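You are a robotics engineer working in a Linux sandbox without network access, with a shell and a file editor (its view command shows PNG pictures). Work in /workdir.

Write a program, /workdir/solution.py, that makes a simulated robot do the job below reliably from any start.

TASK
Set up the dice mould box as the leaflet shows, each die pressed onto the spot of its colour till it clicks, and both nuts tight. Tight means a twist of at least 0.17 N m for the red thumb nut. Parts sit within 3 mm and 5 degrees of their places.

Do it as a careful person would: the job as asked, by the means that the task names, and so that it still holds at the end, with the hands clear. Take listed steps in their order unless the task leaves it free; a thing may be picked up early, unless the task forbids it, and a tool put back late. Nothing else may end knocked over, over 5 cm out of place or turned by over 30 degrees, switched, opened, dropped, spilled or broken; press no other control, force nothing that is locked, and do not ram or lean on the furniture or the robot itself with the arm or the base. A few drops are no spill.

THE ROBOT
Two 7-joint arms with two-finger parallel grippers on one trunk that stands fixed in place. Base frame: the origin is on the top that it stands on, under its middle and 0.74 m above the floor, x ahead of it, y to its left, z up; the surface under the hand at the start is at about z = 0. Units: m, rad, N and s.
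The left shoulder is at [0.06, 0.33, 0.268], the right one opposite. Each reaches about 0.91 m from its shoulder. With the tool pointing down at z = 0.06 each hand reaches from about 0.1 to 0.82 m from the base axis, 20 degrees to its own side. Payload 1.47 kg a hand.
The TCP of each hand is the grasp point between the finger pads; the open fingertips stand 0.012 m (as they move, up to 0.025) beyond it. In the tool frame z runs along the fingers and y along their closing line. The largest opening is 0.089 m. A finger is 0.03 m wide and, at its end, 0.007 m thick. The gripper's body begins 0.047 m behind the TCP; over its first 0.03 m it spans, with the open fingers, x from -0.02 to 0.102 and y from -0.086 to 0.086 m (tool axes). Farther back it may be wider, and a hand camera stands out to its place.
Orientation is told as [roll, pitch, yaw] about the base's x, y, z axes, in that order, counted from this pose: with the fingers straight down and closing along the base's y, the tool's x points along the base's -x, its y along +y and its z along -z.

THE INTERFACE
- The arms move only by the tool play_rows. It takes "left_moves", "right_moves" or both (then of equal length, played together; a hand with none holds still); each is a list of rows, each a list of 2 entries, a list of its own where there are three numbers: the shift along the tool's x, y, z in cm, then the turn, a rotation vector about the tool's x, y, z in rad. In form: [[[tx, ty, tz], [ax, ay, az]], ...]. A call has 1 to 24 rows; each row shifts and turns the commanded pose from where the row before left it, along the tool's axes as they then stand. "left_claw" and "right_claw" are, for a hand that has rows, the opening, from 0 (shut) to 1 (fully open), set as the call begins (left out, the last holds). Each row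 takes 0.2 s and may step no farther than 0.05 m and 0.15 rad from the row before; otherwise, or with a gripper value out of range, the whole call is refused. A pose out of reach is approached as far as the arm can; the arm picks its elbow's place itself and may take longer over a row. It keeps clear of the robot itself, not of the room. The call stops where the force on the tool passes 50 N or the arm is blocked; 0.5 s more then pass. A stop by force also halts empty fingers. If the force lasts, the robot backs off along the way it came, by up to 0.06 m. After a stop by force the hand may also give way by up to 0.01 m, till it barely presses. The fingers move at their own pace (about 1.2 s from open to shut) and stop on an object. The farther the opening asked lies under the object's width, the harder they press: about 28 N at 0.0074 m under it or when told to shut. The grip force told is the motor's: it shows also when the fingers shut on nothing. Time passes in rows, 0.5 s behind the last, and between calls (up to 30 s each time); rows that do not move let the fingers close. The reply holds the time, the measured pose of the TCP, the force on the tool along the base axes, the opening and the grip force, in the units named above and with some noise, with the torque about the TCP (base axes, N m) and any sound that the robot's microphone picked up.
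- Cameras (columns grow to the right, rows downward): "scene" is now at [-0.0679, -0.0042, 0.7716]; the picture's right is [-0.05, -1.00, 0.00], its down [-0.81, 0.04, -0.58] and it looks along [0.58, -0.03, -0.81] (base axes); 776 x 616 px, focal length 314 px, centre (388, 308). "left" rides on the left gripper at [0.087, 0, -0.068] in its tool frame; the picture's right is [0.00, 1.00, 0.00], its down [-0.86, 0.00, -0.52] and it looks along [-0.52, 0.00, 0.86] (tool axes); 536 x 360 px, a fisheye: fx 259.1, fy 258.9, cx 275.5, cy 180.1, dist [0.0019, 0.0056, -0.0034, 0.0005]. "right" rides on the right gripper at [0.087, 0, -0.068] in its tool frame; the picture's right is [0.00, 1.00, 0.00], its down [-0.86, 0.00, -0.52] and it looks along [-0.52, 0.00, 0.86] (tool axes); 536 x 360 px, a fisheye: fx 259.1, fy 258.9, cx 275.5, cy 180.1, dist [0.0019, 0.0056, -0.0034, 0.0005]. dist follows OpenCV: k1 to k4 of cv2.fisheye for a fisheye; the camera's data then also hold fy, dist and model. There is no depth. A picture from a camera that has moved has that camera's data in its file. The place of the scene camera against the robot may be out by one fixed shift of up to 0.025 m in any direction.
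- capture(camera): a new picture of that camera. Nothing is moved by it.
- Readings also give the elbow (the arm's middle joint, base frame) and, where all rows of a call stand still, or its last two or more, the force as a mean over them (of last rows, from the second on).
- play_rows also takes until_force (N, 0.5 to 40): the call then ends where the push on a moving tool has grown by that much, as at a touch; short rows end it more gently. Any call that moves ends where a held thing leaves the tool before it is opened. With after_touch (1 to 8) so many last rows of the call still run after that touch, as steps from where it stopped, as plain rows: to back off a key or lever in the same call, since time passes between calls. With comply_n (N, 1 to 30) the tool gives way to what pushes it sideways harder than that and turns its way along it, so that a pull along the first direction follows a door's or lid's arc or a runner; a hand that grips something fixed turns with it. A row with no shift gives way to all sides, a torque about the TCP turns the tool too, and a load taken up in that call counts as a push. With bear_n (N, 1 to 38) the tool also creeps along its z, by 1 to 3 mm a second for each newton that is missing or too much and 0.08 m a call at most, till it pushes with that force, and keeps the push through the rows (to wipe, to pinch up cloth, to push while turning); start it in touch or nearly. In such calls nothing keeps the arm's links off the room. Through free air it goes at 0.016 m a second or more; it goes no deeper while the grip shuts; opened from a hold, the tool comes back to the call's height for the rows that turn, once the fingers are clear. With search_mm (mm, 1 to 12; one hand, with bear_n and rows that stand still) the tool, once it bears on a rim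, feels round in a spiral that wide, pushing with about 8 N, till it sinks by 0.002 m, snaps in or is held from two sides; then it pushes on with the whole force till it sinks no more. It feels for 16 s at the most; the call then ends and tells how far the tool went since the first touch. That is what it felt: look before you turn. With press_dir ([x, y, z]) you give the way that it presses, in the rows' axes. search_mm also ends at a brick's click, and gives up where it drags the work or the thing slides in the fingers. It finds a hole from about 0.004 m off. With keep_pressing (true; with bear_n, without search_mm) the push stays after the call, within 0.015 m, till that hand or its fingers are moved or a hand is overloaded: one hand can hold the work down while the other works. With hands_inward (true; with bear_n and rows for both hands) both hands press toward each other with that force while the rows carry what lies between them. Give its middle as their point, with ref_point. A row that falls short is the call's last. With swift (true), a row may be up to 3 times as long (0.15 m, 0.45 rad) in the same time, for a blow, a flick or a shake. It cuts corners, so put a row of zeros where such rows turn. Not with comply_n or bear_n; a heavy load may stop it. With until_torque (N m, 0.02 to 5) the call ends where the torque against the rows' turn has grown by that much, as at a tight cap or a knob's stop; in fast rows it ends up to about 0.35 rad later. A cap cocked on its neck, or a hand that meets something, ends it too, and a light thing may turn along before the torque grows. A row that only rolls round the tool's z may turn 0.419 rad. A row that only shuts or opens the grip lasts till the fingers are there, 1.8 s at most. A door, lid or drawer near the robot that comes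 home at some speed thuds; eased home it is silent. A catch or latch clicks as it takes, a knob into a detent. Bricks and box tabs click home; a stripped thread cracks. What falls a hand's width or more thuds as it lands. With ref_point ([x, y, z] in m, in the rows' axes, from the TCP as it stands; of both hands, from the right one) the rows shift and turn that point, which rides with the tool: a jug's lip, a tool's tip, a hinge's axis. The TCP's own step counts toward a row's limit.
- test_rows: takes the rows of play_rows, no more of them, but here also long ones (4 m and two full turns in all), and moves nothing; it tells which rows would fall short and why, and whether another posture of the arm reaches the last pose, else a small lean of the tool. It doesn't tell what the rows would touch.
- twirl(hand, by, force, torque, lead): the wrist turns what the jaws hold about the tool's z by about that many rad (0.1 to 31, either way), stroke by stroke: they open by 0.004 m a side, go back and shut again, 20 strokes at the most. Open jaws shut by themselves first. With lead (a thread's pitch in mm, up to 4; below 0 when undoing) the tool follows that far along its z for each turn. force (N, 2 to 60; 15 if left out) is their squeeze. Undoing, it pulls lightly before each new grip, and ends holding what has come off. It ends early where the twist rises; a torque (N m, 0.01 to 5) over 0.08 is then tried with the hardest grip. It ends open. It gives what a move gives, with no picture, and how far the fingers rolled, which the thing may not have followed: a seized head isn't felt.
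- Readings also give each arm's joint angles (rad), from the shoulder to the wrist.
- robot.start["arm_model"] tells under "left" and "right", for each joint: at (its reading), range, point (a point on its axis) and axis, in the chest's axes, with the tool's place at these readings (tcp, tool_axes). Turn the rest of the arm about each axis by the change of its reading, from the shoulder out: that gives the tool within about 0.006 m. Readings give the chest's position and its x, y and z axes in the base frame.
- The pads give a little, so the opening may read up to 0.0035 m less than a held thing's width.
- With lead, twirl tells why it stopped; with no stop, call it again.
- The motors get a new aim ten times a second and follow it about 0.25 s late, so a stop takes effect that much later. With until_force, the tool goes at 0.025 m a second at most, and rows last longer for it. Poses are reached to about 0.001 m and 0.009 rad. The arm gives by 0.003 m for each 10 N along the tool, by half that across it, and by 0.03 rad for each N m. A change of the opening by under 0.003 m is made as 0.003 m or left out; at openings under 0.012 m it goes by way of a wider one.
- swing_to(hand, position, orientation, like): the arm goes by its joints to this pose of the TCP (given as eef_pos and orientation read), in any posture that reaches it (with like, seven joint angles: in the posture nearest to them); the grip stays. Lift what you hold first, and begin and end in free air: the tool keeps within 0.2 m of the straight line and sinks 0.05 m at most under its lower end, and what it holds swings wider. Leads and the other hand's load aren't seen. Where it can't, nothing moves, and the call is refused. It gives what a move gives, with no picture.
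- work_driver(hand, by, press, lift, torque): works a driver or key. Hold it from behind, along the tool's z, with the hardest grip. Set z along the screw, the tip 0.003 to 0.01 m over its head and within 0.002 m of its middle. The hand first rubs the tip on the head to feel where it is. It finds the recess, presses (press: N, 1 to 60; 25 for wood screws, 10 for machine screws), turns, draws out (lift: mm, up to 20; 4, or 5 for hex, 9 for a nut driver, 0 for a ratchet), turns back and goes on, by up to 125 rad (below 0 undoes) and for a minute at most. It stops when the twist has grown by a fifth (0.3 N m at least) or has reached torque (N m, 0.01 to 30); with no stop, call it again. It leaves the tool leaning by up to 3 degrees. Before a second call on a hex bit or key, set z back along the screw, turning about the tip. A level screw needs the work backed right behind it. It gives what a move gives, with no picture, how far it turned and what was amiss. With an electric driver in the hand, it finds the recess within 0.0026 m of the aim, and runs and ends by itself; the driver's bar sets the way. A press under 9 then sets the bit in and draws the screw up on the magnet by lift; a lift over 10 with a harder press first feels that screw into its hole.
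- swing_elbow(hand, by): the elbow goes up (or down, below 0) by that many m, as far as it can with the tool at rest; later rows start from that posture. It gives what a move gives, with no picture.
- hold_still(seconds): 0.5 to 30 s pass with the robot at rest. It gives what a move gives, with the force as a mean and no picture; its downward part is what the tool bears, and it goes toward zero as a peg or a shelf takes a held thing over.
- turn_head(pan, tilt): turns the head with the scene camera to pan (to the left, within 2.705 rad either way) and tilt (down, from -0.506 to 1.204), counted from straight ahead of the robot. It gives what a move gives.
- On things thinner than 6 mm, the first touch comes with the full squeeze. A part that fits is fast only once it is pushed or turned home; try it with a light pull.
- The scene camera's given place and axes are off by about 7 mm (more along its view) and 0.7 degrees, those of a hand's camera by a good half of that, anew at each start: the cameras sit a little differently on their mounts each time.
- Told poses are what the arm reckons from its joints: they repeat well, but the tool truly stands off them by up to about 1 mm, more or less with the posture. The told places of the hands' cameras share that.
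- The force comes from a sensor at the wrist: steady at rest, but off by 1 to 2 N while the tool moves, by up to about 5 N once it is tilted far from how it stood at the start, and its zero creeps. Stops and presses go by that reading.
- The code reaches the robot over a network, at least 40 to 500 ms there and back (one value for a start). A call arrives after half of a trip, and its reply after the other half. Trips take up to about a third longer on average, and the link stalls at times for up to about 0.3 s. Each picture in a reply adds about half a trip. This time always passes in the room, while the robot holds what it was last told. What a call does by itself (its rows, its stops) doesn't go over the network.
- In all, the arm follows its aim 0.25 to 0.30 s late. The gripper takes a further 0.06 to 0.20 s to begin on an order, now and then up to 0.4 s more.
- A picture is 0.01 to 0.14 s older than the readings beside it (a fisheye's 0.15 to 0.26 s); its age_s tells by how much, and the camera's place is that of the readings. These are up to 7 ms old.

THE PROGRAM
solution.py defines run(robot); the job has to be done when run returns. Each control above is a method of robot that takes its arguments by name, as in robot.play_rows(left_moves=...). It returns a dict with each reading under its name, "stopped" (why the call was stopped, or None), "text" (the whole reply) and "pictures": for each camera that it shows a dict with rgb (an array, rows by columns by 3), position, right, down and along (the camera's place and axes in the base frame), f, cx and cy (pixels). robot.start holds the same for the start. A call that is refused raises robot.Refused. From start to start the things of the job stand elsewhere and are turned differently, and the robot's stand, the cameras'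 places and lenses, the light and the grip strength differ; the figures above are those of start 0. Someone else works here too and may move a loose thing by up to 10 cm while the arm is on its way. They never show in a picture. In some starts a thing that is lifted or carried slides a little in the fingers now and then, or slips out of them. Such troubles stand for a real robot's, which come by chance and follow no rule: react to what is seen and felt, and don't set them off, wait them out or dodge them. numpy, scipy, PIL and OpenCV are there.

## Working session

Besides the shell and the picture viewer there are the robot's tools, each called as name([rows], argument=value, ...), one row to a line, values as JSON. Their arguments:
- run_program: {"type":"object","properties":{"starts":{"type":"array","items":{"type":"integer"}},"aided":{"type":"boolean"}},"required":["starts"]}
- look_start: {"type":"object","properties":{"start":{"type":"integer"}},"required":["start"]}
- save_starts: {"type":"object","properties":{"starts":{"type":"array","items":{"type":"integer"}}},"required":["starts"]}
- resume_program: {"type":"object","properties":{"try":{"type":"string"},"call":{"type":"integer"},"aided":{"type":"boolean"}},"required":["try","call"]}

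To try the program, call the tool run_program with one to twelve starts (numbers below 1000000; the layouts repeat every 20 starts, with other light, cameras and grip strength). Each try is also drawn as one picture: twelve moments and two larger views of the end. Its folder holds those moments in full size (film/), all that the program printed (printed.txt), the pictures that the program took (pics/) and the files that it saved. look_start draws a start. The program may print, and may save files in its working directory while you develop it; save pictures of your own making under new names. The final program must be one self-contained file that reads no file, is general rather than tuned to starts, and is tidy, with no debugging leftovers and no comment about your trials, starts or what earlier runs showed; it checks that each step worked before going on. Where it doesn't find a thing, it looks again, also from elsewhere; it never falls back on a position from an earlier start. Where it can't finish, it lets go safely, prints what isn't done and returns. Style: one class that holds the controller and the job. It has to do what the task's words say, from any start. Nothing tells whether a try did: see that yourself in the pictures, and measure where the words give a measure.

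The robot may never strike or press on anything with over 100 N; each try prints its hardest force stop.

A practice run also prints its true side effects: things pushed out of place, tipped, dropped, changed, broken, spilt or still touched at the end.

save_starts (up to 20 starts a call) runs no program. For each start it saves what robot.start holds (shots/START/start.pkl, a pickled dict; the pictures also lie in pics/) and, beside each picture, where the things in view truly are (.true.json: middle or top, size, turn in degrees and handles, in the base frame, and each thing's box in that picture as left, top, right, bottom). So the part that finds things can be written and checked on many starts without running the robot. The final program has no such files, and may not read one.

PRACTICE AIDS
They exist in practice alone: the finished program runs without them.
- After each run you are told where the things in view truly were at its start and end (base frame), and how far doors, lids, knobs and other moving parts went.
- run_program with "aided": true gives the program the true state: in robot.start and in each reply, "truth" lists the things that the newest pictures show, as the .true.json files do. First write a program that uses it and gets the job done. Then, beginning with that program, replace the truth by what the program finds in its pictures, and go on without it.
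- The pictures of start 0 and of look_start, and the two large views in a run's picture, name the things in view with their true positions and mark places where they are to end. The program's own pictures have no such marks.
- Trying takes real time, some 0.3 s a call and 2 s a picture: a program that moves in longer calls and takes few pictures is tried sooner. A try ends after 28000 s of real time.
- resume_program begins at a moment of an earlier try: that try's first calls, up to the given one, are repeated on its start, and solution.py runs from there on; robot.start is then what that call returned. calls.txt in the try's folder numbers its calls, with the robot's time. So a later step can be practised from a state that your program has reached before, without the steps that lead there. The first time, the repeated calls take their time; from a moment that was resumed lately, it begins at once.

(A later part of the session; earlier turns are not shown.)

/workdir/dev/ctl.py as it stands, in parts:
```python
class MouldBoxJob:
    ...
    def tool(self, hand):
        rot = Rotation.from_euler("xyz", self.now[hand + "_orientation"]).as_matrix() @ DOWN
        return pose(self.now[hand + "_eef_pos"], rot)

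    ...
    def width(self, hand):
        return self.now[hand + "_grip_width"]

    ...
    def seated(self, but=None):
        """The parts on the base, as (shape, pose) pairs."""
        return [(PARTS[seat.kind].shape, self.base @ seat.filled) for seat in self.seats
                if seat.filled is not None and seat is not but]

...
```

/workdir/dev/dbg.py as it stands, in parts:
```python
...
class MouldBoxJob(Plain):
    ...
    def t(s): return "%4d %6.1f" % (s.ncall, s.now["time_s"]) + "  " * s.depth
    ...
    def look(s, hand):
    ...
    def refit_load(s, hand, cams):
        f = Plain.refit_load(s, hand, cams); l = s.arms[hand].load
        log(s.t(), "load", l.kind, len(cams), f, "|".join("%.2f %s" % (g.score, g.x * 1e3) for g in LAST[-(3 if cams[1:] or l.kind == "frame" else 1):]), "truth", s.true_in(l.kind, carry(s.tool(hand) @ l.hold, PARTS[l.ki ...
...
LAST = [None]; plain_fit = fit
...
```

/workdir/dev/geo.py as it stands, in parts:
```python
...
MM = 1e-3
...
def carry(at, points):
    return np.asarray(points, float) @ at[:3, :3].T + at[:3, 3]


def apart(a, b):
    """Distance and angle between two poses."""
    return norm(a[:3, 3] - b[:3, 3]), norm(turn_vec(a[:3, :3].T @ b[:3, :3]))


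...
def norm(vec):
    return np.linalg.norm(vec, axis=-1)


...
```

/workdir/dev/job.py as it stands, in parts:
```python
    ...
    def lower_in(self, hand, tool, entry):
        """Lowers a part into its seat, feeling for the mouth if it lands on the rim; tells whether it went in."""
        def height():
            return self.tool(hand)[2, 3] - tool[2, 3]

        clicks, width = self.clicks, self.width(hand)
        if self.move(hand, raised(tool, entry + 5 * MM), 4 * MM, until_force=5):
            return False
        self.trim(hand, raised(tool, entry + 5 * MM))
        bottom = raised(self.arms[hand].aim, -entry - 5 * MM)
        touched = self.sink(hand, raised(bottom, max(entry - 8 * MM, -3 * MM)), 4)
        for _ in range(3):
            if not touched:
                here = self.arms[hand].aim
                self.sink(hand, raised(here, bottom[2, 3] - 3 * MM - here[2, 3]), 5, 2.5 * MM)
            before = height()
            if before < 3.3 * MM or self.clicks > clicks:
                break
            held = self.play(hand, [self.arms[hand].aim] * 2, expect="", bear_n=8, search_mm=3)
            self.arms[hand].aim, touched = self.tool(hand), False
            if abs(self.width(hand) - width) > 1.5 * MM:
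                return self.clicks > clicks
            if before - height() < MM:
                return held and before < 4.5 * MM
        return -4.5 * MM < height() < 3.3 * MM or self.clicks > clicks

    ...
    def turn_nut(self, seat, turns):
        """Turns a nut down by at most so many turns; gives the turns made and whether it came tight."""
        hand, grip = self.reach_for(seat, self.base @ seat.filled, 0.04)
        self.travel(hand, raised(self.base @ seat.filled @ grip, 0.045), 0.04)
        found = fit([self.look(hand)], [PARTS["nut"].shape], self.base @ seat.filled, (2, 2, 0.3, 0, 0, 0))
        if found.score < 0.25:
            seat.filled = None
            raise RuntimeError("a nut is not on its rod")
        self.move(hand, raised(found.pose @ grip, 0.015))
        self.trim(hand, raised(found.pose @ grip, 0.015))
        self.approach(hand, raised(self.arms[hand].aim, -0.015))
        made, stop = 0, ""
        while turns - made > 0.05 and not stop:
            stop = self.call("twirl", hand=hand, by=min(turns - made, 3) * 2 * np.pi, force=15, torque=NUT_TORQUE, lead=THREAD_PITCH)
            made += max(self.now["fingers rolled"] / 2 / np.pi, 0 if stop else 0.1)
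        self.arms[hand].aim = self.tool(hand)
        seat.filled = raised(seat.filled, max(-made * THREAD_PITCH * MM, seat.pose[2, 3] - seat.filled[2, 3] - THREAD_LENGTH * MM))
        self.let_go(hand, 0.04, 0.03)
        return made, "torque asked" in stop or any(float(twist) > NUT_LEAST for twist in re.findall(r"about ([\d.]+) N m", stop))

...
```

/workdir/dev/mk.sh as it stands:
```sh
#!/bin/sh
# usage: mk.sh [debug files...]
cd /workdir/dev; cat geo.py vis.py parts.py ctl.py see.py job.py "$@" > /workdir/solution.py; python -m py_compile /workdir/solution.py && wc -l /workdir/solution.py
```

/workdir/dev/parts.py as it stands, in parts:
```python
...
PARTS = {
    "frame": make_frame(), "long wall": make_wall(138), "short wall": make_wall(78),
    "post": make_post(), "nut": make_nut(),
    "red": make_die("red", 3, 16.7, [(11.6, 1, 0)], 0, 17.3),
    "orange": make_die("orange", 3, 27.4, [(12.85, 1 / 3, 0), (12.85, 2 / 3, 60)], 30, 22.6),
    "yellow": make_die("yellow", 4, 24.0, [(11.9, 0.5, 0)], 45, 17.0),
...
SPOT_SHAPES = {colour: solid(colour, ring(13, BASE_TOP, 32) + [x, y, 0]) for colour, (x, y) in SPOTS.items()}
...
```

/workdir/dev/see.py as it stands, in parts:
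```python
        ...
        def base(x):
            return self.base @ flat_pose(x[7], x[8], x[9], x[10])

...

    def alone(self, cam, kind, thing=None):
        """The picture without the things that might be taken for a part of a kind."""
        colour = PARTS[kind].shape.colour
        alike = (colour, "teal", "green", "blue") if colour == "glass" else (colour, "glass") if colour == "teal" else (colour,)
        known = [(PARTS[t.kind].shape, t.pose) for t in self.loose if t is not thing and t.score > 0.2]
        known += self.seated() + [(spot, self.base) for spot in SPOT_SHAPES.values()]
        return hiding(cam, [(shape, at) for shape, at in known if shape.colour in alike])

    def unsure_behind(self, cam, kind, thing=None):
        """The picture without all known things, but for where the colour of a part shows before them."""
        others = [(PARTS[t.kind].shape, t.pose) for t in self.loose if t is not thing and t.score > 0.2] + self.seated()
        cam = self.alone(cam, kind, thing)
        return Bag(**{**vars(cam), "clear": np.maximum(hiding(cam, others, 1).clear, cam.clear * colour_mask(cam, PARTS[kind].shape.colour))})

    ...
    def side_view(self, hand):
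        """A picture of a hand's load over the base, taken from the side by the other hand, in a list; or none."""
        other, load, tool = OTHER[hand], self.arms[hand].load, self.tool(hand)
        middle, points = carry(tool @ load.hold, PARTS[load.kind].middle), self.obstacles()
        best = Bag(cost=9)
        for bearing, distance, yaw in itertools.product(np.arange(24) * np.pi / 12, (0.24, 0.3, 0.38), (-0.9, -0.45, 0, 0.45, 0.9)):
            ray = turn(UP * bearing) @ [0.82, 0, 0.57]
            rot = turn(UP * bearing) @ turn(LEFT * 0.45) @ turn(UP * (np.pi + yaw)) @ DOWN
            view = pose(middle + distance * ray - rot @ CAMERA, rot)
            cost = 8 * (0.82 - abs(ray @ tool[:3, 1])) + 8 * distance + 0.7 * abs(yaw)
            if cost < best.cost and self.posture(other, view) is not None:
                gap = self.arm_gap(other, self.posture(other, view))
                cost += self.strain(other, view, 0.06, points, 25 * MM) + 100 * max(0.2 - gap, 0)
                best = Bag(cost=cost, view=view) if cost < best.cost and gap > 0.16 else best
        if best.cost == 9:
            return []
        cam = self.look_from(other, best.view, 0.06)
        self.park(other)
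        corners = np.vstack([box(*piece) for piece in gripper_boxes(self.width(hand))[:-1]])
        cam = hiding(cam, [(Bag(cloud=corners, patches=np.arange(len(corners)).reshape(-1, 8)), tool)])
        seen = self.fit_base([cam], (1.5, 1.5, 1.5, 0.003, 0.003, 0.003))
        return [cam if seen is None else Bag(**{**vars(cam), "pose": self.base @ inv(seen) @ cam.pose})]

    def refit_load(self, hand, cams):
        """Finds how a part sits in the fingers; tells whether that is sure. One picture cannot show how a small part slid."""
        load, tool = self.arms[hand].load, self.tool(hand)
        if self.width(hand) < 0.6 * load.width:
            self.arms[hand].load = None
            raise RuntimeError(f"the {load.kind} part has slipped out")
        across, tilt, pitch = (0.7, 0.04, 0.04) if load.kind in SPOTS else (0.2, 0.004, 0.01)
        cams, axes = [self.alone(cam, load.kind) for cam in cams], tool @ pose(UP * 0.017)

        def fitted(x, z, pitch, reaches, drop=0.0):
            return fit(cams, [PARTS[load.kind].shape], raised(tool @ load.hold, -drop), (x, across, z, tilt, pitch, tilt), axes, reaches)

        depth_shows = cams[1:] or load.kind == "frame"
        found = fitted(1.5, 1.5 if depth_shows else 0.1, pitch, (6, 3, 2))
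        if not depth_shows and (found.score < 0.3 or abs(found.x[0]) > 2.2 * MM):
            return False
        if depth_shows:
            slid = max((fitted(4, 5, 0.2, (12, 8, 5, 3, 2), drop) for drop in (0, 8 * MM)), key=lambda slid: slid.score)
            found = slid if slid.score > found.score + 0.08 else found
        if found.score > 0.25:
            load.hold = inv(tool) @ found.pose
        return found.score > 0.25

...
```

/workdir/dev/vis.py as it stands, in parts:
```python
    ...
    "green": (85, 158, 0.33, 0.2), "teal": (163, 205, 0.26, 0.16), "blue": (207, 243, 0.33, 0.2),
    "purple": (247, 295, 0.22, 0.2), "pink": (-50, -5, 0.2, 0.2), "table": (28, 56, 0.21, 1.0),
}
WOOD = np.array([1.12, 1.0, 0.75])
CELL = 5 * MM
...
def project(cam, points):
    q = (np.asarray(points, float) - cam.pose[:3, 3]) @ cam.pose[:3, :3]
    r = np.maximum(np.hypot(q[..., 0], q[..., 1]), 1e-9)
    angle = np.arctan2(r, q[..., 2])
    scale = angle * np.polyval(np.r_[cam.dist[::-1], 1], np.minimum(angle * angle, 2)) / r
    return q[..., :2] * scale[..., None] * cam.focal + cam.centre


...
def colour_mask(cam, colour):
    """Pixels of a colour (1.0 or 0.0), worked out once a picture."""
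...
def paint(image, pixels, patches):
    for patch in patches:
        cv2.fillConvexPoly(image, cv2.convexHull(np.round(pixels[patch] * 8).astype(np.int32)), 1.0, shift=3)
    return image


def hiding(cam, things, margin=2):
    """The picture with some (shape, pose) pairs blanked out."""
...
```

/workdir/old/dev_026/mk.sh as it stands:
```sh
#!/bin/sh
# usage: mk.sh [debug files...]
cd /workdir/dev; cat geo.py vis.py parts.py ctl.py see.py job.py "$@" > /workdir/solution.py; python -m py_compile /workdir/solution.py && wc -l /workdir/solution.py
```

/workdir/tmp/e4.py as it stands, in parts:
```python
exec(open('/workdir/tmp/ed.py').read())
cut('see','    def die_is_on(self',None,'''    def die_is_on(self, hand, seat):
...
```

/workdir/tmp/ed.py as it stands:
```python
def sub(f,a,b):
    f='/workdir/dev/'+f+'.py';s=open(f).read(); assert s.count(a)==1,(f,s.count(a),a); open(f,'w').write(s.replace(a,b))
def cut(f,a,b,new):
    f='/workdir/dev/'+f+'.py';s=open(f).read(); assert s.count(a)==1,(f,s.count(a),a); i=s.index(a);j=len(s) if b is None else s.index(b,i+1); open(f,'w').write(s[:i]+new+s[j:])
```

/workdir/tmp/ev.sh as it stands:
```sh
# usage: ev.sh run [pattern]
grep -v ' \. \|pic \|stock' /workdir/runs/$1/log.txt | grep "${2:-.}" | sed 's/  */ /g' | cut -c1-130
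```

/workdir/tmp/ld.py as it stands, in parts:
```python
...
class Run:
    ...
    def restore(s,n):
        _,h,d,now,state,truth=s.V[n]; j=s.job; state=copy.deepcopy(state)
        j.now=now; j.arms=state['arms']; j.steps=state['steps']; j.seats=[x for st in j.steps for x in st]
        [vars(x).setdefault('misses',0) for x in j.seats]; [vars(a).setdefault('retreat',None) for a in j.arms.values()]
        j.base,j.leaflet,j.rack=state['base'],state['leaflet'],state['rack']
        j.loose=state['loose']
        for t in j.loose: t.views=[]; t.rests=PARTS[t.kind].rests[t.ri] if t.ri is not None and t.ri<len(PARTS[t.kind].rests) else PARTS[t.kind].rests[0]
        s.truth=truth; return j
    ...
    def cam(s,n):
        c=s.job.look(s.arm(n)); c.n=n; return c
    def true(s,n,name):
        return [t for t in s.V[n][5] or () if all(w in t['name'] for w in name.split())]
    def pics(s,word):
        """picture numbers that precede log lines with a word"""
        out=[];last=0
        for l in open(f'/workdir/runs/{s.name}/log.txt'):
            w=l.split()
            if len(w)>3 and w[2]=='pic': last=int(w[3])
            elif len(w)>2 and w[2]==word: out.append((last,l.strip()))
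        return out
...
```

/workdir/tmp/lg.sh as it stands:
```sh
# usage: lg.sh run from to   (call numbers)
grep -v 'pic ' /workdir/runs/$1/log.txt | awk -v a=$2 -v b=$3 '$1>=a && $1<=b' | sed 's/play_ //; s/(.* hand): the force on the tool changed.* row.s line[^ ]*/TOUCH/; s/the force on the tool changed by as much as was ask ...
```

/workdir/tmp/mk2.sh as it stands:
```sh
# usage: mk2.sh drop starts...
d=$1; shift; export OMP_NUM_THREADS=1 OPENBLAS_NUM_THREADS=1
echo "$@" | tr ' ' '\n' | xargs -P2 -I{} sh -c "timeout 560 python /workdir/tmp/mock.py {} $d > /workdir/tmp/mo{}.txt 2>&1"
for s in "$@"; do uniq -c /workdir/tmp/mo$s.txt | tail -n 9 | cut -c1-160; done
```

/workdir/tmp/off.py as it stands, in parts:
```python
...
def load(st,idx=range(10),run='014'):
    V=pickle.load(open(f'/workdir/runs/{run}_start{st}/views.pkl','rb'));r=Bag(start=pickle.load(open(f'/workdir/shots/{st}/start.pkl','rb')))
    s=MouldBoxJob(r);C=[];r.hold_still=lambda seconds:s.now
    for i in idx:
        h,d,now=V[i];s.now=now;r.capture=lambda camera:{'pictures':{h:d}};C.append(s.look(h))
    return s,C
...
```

View /workdir/tmp/a.png

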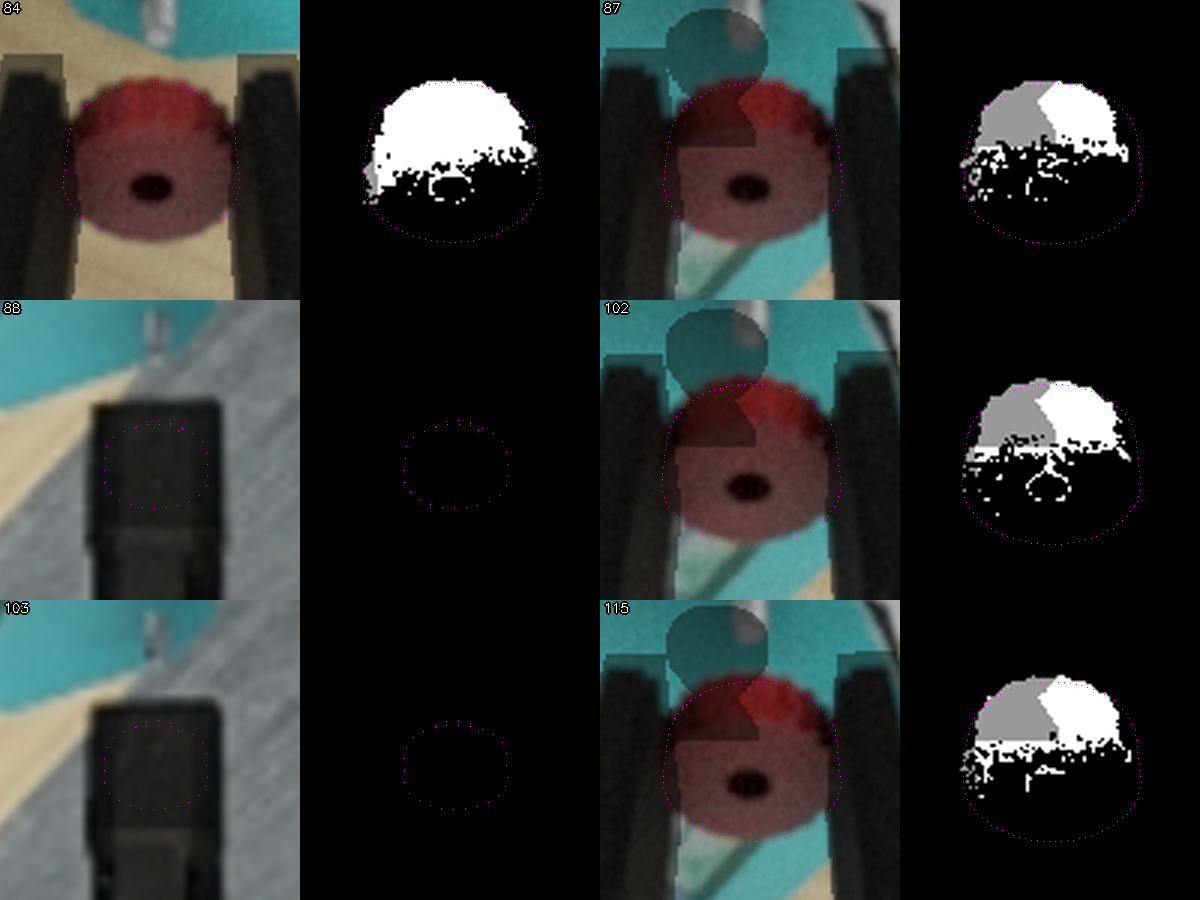

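```bash
cd /workdir; sh tmp/lg.sh 027_start39 987 996 170; grep -h "feel_top .* nut" runs/02[5-7]*/log.txt | awk '{printf "%.1f ", $NF*1000}'; echo; cat > tmp/q6.py <<'E'
exec(open('/workdir/tmp/ld.py').read())
import os
np.set_printoptions(precision=2)
for name in sorted(os.listdir('/workdir/runs')):
    if name[:3] not in ('026','027'): continue
    r=Run(name); seen=set()
    for n,l in r.pics('load')[::-1]:
        k=l.split()[3]
        if k not in('nut','red','pink') or l.split()[4]!='1' or k in seen: continue
        seen.add(k)
        j=r.restore(n); cam=r.cam(n); h=cam.hand; T=j.tool(h)@j.arms[h].load.hold; sh=PARTS[k].shape
        m=cv2.erode(paint(np.zeros_like(cam.clear),project(cam,carry(T,sh.cloud)),sh.patches)*cam.clear,np.ones((7,7)))>0
        v=cam.hsv[m]; v=v[v[:,2]>.16]; v[:,0]=(v[:,0]+180)%360-180
        print(name[-2:],k[:3],l.split()[6],'h',np.percentile(v[:,0],[3,50,97]).round(),'s',np.percentile(v[:,1],[3,50,97]),'v',np.percentile(v[:,2],[3,50,97]))
E
OMP_NUM_THREADS=1 timeout 550 python tmp/q6.py | sort -k2,2 -s
```

```text
 987 1391.9 . l 16 [304.5 536.7 339.7] F [-0.2 -0.2 -0.3] w59.6 q-0.4,-0.6,-0.2,2.2,-0.1,1.5
 987 1391.9 side 1 base 0.63 [-0.7 1.2 -1.1 -0.7 -0. 0.6] cpu 0.4
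 987 1391.9 load nut 2 True 0.19 [ 0.5 -0.1 0.5 0.1 -0.5 -0.1]|0.24 [ -0.5 -0.1 1.7 0.1 -161.5 -0.1]|0.28 [ -2.9 -0.1 -1. 0.4 -198.4 -0. ] truth 
 987 1391.9 lower_in right 0.008
 988 1394.1 . r 4 force=5 [ 633.7 -141.2 129.5] F [ 0. -0.2 0.4] w24.8 
 989 1394.9 . r 1 [ 633.7 -142.2 130.4] F [ 0.2 -0.4 0.4] w24.8 
 990 1397.3 . r 9 force=4 [ 634.1 -141.9 119.1] F [-1. -1. 3.4] w24.8 
 991 1398.2 . r 2 force=5 [ 634.3 -141.9 119.1] F [-3. -1.6 6.9] w24.8 
 991 1398.2 lower_in -> True
 992 1399.9 . r 1 _claw=0.35 [ 634.2 -141.9 119. ] F [ 0. -0.6 0.8] w30.9 thud, thud 
 993 1401.0 . r 3 [ 627.8 -146.3 149.2] F [-0.1 -0.5 0.1] w30.9 thud 
 993 1401.0 feel_top right nut 0.0015775376330723484
 994 1402.8 . r 2 _claw=0.13 [ 634.4 -140.9 133.3] F [ 0.2 -0.7 0.8] w12.0 
 995 1403.6 . r 1 _claw=0.13 [ 634.5 -141. 133.2] F [ 0.1 -0.7 0.7] w12.0 
 996 1407.2 . r 15 force=3 [ 635.2 -141.1 112.5] F [-0.2 -0.6 0.5] w12.0 q0.2,0.6,0.2,1.6,-0.1,1.0
 996 1407.2 feel_top -> -inf
0.0 0.2 0.1 0.1 0.0 0.0 0.3 0.0 0.3 0.1 0.2 0.3 0.0 0.0 0.0 0.3 0.0 0.2 0.1 0.0 0.0 1.6 
21 nut 0.80 h [-3. -1.  2.] s [0.68 0.76 0.9 ] v [0.18 0.33 0.54]
22 nut 0.89 h [-4.  0.  4.] s [0.68 0.76 0.86] v [0.21 0.31 0.48]
23 nut 0.87 h [-3. -1.  2.] s [0.65 0.71 0.81] v [0.2  0.34 0.59]
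25 nut 0.68 h [-0.  2.  4.] s [0.48 0.56 0.8 ] v [0.19 0.29 0.37]
38 nut 0.35 h [-4. -0.  4.] s [0.37 0.49 0.84] v [0.19 0.28 0.35]
30 nut 0.86 h [-2. -1.  2.] s [0.62 0.74 0.81] v [0.18 0.37 0.57]
32 nut 0.85 h [-5. -0.  3.] s [0.68 0.76 0.85] v [0.18 0.26 0.4 ]
33 nut 0.85 h [-4. -1.  2.] s [0.59 0.73 0.82] v [0.18 0.31 0.48]
35 nut 0.77 h [-3. -1.  2.] s [0.61 0.74 0.81] v [0.17 0.3  0.5 ]
37 nut 0.86 h [-2. -0.  3.] s [0.66 0.75 0.85] v [0.19 0.36 0.55]
39 nut 0.19 h [-6.  0.  6.] s [0.34 0.5  0.84] v [0.19 0.26 0.36]
21 pin 0.76 h [-19. -14.   3.] s [0.18 0.45 0.53] v [0.22 0.35 0.56]
22 pin 0.72 h [-15. -10.  10.] s [0.25 0.48 0.57] v [0.18 0.33 0.48]
23 pin 0.64 h [-21. -19. -10.] s [0.19 0.44 0.51] v [0.3  0.5  0.75]
25 pin 0.68 h [-14. -11.   7.] s [0.14 0.45 0.55] v [0.17 0.39 0.59]
27 pin 0.69 h [-16. -11.   8.] s [0.24 0.46 0.54] v [0.2  0.35 0.54]
38 pin 0.60 h [-18. -16.  -3.] s [0.22 0.49 0.54] v [0.2  0.35 0.69]
30 pin 0.62 h [-14. -11.   7.] s [0.24 0.45 0.53] v [0.19 0.31 0.53]
32 pin 0.64 h [-26. -21. -14.] s [0.16 0.44 0.57] v [0.18 0.47 0.63]
33 pin 0.71 h [-23. -20. -13.] s [0.19 0.46 0.52] v [0.26 0.45 0.66]
35 pin 0.82 h [-23. -20. -14.] s [0.13 0.39 0.53] v [0.18 0.5  0.67]
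37 pin 0.62 h [-20. -15.  -0.] s [0.23 0.5  0.56] v [0.17 0.27 0.55]
39 pin 0.57 h [-18. -13.   2.] s [0.22 0.48 0.54] v [0.21 0.32 0.54]
21 red 0.65 h [-2.  0. 15.] s [0.15 0.74 0.85] v [0.18 0.36 0.57]
22 red 0.56 h [-3. -0. 15.] s [0.27 0.69 0.88] v [0.23 0.42 0.65]
23 red 0.41 h [-3. -0. 15.] s [0.24 0.62 0.84] v [0.21 0.44 0.64]
25 red 0.62 h [-1.  1. 12.] s [0.26 0.69 0.89] v [0.19 0.38 0.56]
27 red 0.58 h [-4. -1. 17.] s [0.28 0.72 0.9 ] v [0.2  0.41 0.59]
38 red 0.47 h [-4.  1. 12.] s [0.31 0.7  0.91] v [0.2  0.34 0.47]
30 red 0.58 h [-4. -0. 29.] s [0.06 0.59 0.85] v [0.23 0.34 0.84]
32 red 0.40 h [-32.  -1.   9.] s [0.04 0.66 0.86] v [0.23 0.35 0.47]
33 red 0.60 h [-6. -1. 16.] s [0.33 0.64 0.84] v [0.22 0.41 0.64]
35 red 0.36 h [-3. -1. 17.] s [0.3 0.7 0.9] v [0.18 0.35 0.53]
37 red 0.57 h [-8. -1. 14.] s [0.23 0.6  0.83] v [0.22 0.47 0.73]
39 red 0.34 h [-3.  1. 32.] s [0.14 0.7  0.88] v [0.22 0.35 0.55]
```

```bash
cd /workdir; cat > tmp/e5.py <<'E'
exec(open('/workdir/tmp/ed.py').read())
sub('vis','''"table": (28, 56, 0.21, 1.0),
''','''"table": (28, 56, 0.21, 1.0),
    "pale red": (-11, 10, 0.29, 0.3),
''')
cut('see','    def alone(self','    def unsure_behind','''    def alone(self, cam, kind, thing=None):
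        """The picture without the things that might be taken for a part of a kind; red may then be pale with sheen."""
        colour = PARTS[kind].shape.colour
        known = [(PARTS[t.kind].shape, t.pose) for t in self.loose if t is not thing and t.score > 0.2]
        known += self.seated(thing) + [(spot, self.base) for spot in SPOT_SHAPES.values()]
        cam = hiding(cam, [(shape, at) for shape, at in known if shape.colour in (colour, *ALIKE.get(colour, ()))])
        cam.masks = {**cam.masks, "red": colour_mask(cam, "pale red") > 0}
        return cam

''')
sub('vis','''WOOD = ''','''ALIKE = {"glass": ("teal", "green", "blue"), "teal": ("glass",), "red": ("pink",)}
WOOD = ''')
sub('job','found = fit([self.look(hand)], [PARTS["nut"].shape], self.base @ seat.filled, (2, 2, 0.3, 0, 0, 0))',
 'cam = self.alone(self.look(hand), "nut", seat)\n        found = fit([cam], [PARTS["nut"].shape], self.base @ seat.filled, (2, 2, 0.3, 0, 0, 0))')
sub('see','''            found = slid if slid.score > found.score + 0.08 else found''','''            found = slid if slid.score > max(found.score + 0.08, 0.33) else found''')
sub('see','''            cost = 8 * (0.82 - abs(ray @ tool[:3, 1])) + 8 * distance + 0.7 * abs(yaw)
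''','''            facing = -ray @ tool[:3, 0] if load.kind == "nut" else abs(ray @ tool[:3, 1])
            cost = 8 * (0.82 - facing) + 8 * distance + 0.7 * abs(yaw)
''')
E
cat > tmp/q7.py <<'E'
exec(open('/workdir/tmp/ld.py').read())
import os
np.set_printoptions(precision=1)
pf=fit;LAST=[]
def fit(*a,**k): LAST.append(pf(*a,**k)); return LAST[-1]
for name in sorted(os.listdir('/workdir/runs')):
    if name[:3] not in ('026','027'): continue
    r=Run(name); out=[]
    for n,l in r.pics('load'):
        k=l.split()[3]
        if k not in('nut','red') or l.split()[4]!='1': continue
        j=r.restore(n); cam=r.cam(n); h=cam.hand; ok=j.refit_load(h,[cam]); t=r.true(n,k+' die' if k=='red' else 'nut')
        p=carry(LAST[-1].pose,PARTS[k].middle); e=min([norm(np.array(x['centre'])-p)*1e3 for x in t],default=0)
        out.append('%s %s>%.2f x%.1f e%.1f'%(k,l.split()[6],LAST[-1].score,LAST[-1].x[0]*1e3,e if e<20 else 0))
    for n,l in r.pics('turn_nut')[0:4:2]:
        if n+1 not in r.V or 'nut' != l.split()[3]: continue
        j=r.restore(n+1); cam=r.cam(n+1)
        seat=min(j.steps[-1],key=lambda s:apart(j.base@s.pose,cam.tool)[0])
        a=pf([cam],[PARTS['nut'].shape],j.base@seat.filled,(2,2,.3,0,0,0));b=pf([j.alone(cam,'nut',seat)],[PARTS['nut'].shape],j.base@seat.filled,(2,2,.3,0,0,0))
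        out.append('turn %.2f>%.2f'%(a.score,b.score))
    print(name[-2:],' | '.join(out))
E
python tmp/e5.py; OMP_NUM_THREADS=1 timeout 550 python tmp/q7.py
```

```text
21 red 0.66>0.66 x0.6 e1.9 | red 0.05>0.16 x1.0 e5.5 | red 0.87>0.87 x-3.2 e1.5 | red 0.65>0.80 x1.2 e1.2 | nut 0.52>0.50 x-0.8 e0.0 | nut 0.80>0.74 x0.9 e0.0 | turn 0.91>0.88 | turn 0.92>0.89
22 red 0.85>0.88 x0.2 e1.5 | red 0.56>0.54 x1.1 e2.3 | nut 0.81>0.80 x0.8 e0.0 | nut 0.89>0.83 x0.7 e0.0 | turn 0.90>0.89 | turn 0.89>0.89
23 red 0.74>0.87 x0.4 e1.6 | red 0.41>0.54 x1.3 e2.1 | nut 0.33>0.72 x0.4 e0.0 | nut 0.87>0.89 x0.4 e0.0 | turn 0.87>0.90
25 red 0.61>0.61 x0.0 e1.5 | red 0.62>0.71 x0.9 e0.7 | nut 0.90>0.87 x0.3 e0.0 | nut 0.68>0.81 x-0.3 e0.0 | turn 0.90>0.83 | turn 0.90>0.91
27 red 0.62>0.62 x0.2 e1.2 | red 0.58>0.63 x-0.1 e2.3
38 red 0.57>0.57 x-0.2 e2.0 | red 0.47>0.69 x0.4 e2.4 | nut 0.40>0.81 x0.6 e0.0 | nut 0.35>0.65 x0.2 e0.0 | turn 0.86>0.90
30 red 0.76>0.88 x-0.1 e1.7 | red 0.58>0.75 x0.8 e2.3 | nut 0.88>0.87 x0.7 e0.0 | nut 0.86>0.84 x0.5 e0.0 | turn 0.90>0.89 | turn 0.86>0.86
32 red 0.58>0.58 x-0.2 e1.6 | red 0.40>0.48 x-0.7 e2.3 | nut 0.89>0.84 x0.2 e0.0 | nut 0.85>0.77 x0.8 e0.0 | turn 0.92>0.84 | turn 0.84>0.86
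33 red 0.73>0.72 x-0.1 e1.2 | red 0.60>0.59 x0.3 e1.7 | nut 0.85>0.84 x0.5 e0.0 | nut 0.85>0.83 x0.5 e0.0 | turn 0.92>0.89 | turn 0.88>0.89
35 red 0.63>0.63 x-0.1 e1.4 | red 0.36>0.43 x1.7 e5.1 | nut 0.42>0.80 x0.5 e0.0 | nut 0.77>0.84 x1.2 e0.0 | turn 0.91>0.89 | turn 0.87>0.89
37 red 0.60>0.60 x-1.0 e2.0 | red 0.57>0.61 x0.8 e2.2 | nut 0.74>0.84 x0.4 e0.0 | nut 0.86>0.83 x0.7 e0.0 | turn 0.89>0.86 | turn 0.86>0.86
39 red 0.69>0.70 x0.7 e1.4 | red 0.34>0.46 x0.2 e1.5 | nut 0.39>0.79 x0.6 e0.0 | nut 0.20>0.58 x0.6 e0.0 | nut 0.22>0.61 x1.0 e0.0 | nut 0.19>0.65 x1.0 e0.0
```

```bash
cd /workdir; cat > tmp/e6.py <<'E'
exec(open('/workdir/tmp/ed.py').read())
sub('job','''        clicks, width = self.clicks, self.width(hand)
''','''        clicks, width, near = self.clicks, self.width(hand), (1.2 if self.arms[hand].load.kind == "nut" else 3.3) * MM
''')
sub('job','if before < 3.3 * MM or','if before < near or')
sub('job','return -4.5 * MM < height() < 3.3 * MM or','return -4.5 * MM < height() < near or')
sub('see','''    def alone(self, cam, kind, thing=None):''','''    def alone(self, cam, kind, but=None):''')
sub('see','''if t is not thing and t.score > 0.2]
        known += self.seated(thing)''','''if t is not but and t.score > 0.2]
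        known += self.seated(but)''')
E
python tmp/e6.py; grep "stock\|!!" runs/027_start33/log.txt | cut -c1-900; n=$(grep "no post part" runs/027_start33/log.txt | head -1 | awk '{print $1}'); sh tmp/ev.sh 027_start33 | awk -v n=$n '$1>=n-30 && $1<n+70'; grep "base \(True\|False\)" runs/027_start30/log.txt | sed 's/  */ /g' | awk '{print $1,$6,$7,$8,$9,$10,$11}' | tr '\n' ';'; grep "stock\|!! fill\|inspect short" runs/027_start30/log.txt | tail -n 8 | cut -c1-400
```

```text
 104  156.1     stock frame [ 399 -229    6] 0.80 z1.0 | long wall [382 376  29] 0.73 z1.0 | long wall [438 377  29] 0.57 z1.0 | short wall [378 510  30] 0.91 z1.0 | short wall [434 512  30] 0.77 z1.0 | post [619 582  28] 0.66 z1.0 | post [287 279  28] 0.65 z1.0 | post [604 416  28] 0.50 z1.0 | post [646  81  28] 0.20 z1.0 | nut [323 366   7] 0.89 z1.0 | nut [397 167   7] 0.77 z1.0 | red [ 653 -330    8] 0.73 z-0.1 | orange [639 -96  11] 0.66 z0.1 | yellow [ 529 -259    9] 0.76 z-0.0 | green [ 492 -108   10] 0.64 z0.1 | pink [ 593 -258   10] 0.39 z0.1 | blue [405 -52  10] 0.59 z0.0 | purple [ 577 -378   11] 0.80 z0.1
 526  973.1   !! fill no post part is in reach
 575 1034.7   stock frame [ 399 -229    5] 0.80 z1.0 | long wall [382 376  30] 0.71 z1.0 | long wall [438 377  30] 0.67 z1.0 | short wall [378 510  30] 0.88 z1.0 | short wall [434 512  30] 0.76 z1.0 | post [646  82  28] 0.64 z1.0 | nut [323 366   7] 0.87 z1.0 | nut [397 167   7] 0.84 z1.0
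 498 920.6 feel_top -> -0.0011000000000000038
 499 922.0 fill post
 503 928.5 choose post right True 3.7 [286.8 278.8 63.2] open 36
 508 938.0 inspect post 0.76 [ 0.7 -0.7 -0.2] truth [-0.5 -0.1 0.9]
 509 938.0 choose post right True 2.9 [287.5 278.1 63. ] open 36
 512 945.8 put_in right post
 516 952.1 base True 0.90 [ 0.5 -0.1 -0. ] 0.3
 516 952.1 load post 1 True 0.83 [ -0.6 0.2 0. -2.2 -18.7 0.9] truth [-0.2 0.7 0.4]
 516 952.1 lower_in right 0.007
 520 961.9 lower_in -> True
 522 965.5 feel_top right post 0
 525 971.7 feel_top -> -0.0006000000000000033
 526 973.1 fill post
 526 973.1 !! fill no post part is in reach
 526 973.1 free_hands
 531 982.0 survey post
 575 1034.7 base True 0.68 [0.1 0.7 0. ] 1.2
 575 1034.7 fill post
 576 1034.7 choose post left True 3.6 [646.4 81.6 63.2] open 36
 581 1046.5 inspect post 0.77 [-1.6 -0.5 -0.2] truth [ 0.2 -0. 0.9]
 582 1046.5 choose post left True 2.9 [644.8 81. 63. ] open 36
 585 1054.7 put_in left post
 589 1059.0 base True 0.71 [-0.5 -0.4 0. ] -3.4
 589 1059.0 load post 1 True 0.82 [ 0. 0.2 0. -0.6 -1.5 0.3] truth [0.4 0.7 0.3]
 589 1059.0 lower_in left 0.007
 593 1067.0 lower_in -> True
 595 1070.4 feel_top left post 0
104 [ 1.2 0.6 -0. ] 0.9;138 [-0.2 0.1 0. ] 0.4 ;182 [-4.4 -0.5 -0. ] 18.7 ;248 [ 0.3 0.5 -0. ] 0.2;280 [-0.4 -0.5 -0. ] 0.3 ;334 [1.4 0.6 0. ] -0.4 ;375 [-4.3 1.6 -0. ] -13.5 ;417 [1. 0.1 0. ] -1.2 ;468 [-0.9 -0.4 -0. ] -3.0 ;475 [-0.4 -0.4 -0. ] -1.0 ;530 [-1.5 -1.9 -0. ] -3.0 ;561 [0.5 0.3 0. ] 2.0 ;590 [0.1 0.1 0. ] 1.8 ;621 [-0.8 -0.4 -0. ] 0.9 ;653 [-0.6 -3.4 0. ] 9.5 ;680 [-0.1 0.1 0. ] -1.3 ;713 [ 0. 0.1 -0. ] 0.8;795 [-0.7 -0.1 -0. ] -2.5 ;813 [ 0.6 0.1 -0. ] 2.6;885 [-0.6 0. -0. ] -4.4 ;903 [0.5 0. 0. ] 4.0 ;933 [ 0. -0.1 -0. ] 1.5;955 [-0.1 -0.1 -0. ] -2.6 ;979 [-0.6 0.5 0. ] 3.8 ; 741 1095.0   inspect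 short wall 0.84 [-1.  -0.7 -0.7] truth [-0.3 -0.4  1.5]
 747 1103.4   !! fill stopped in row 6 (left hand): the held thing left the tool; the commanded pose is now the measured one
 795 1147.5   stock frame [ 254 -299    6] 0.78 z1.0 | short wall [451 381  29] 0.57 z1.0 | short wall [501 386  30] 0.33 z1.0 | nut [408  25   7] 0.88 z1.0 | nut [352 365   7] 0.86 z1.0
 805 1159.2   inspect short wall 0.88 [-0.2 -0.2 -0.3] truth [-0.1 -0.3  0.9]
 837 1206.0   inspect short wall 0.25 [ 1.1 -1.9 -0.3] truth [ 2.2 -2.2  4.1]
 837 1206.0   !! fill the short wall part is not where it was
 885 1250.7   stock frame [ 254 -300    5] 0.77 z1.0 | short wall [500 385  30] 0.35 z1.0 | nut [408  25   7] 0.86 z1.0 | nut [352 365   7] 0.84 z1.0
 895 1265.4   inspect short wall 0.43 [ 0.3 -4.1  0. ] truth [3.3 1.  3.8]
```

```bash
cd /workdir; ls -ld --time-style=full-iso runs/027*/printed.txt runs/027*/solution.py | awk '{print $7,$9}'; sh dev/mk.sh dbg.py; sh tmp/mk2.sh 0 19 5
```

```text
08:03:24.238497499 runs/027_start30/printed.txt
07:35:30.795589713 runs/027_start30/solution.py
08:02:36.550495487 runs/027_start32/printed.txt
07:35:31.746309053 runs/027_start32/solution.py
08:02:55.646496293 runs/027_start33/printed.txt
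07:35:23.713888978 runs/027_start33/solution.py
08:03:43.130498296 runs/027_start35/printed.txt
07:35:23.612953016 runs/027_start35/solution.py
08:00:19.418489703 runs/027_start37/printed.txt
07:35:23.300029752 runs/027_start37/solution.py
07:57:25.698482376 runs/027_start39/printed.txt
07:35:23.602700238 runs/027_start39/solution.py
1886 /workdir/solution.py
      1 == start 19
      1 Done.
      1 t=1418 calls=829 pics=88 cpu=66 mem=556
      1 == start 5
      1 Done.
      1 t=1312 calls=783 pics=86 cpu=62 mem=561
```

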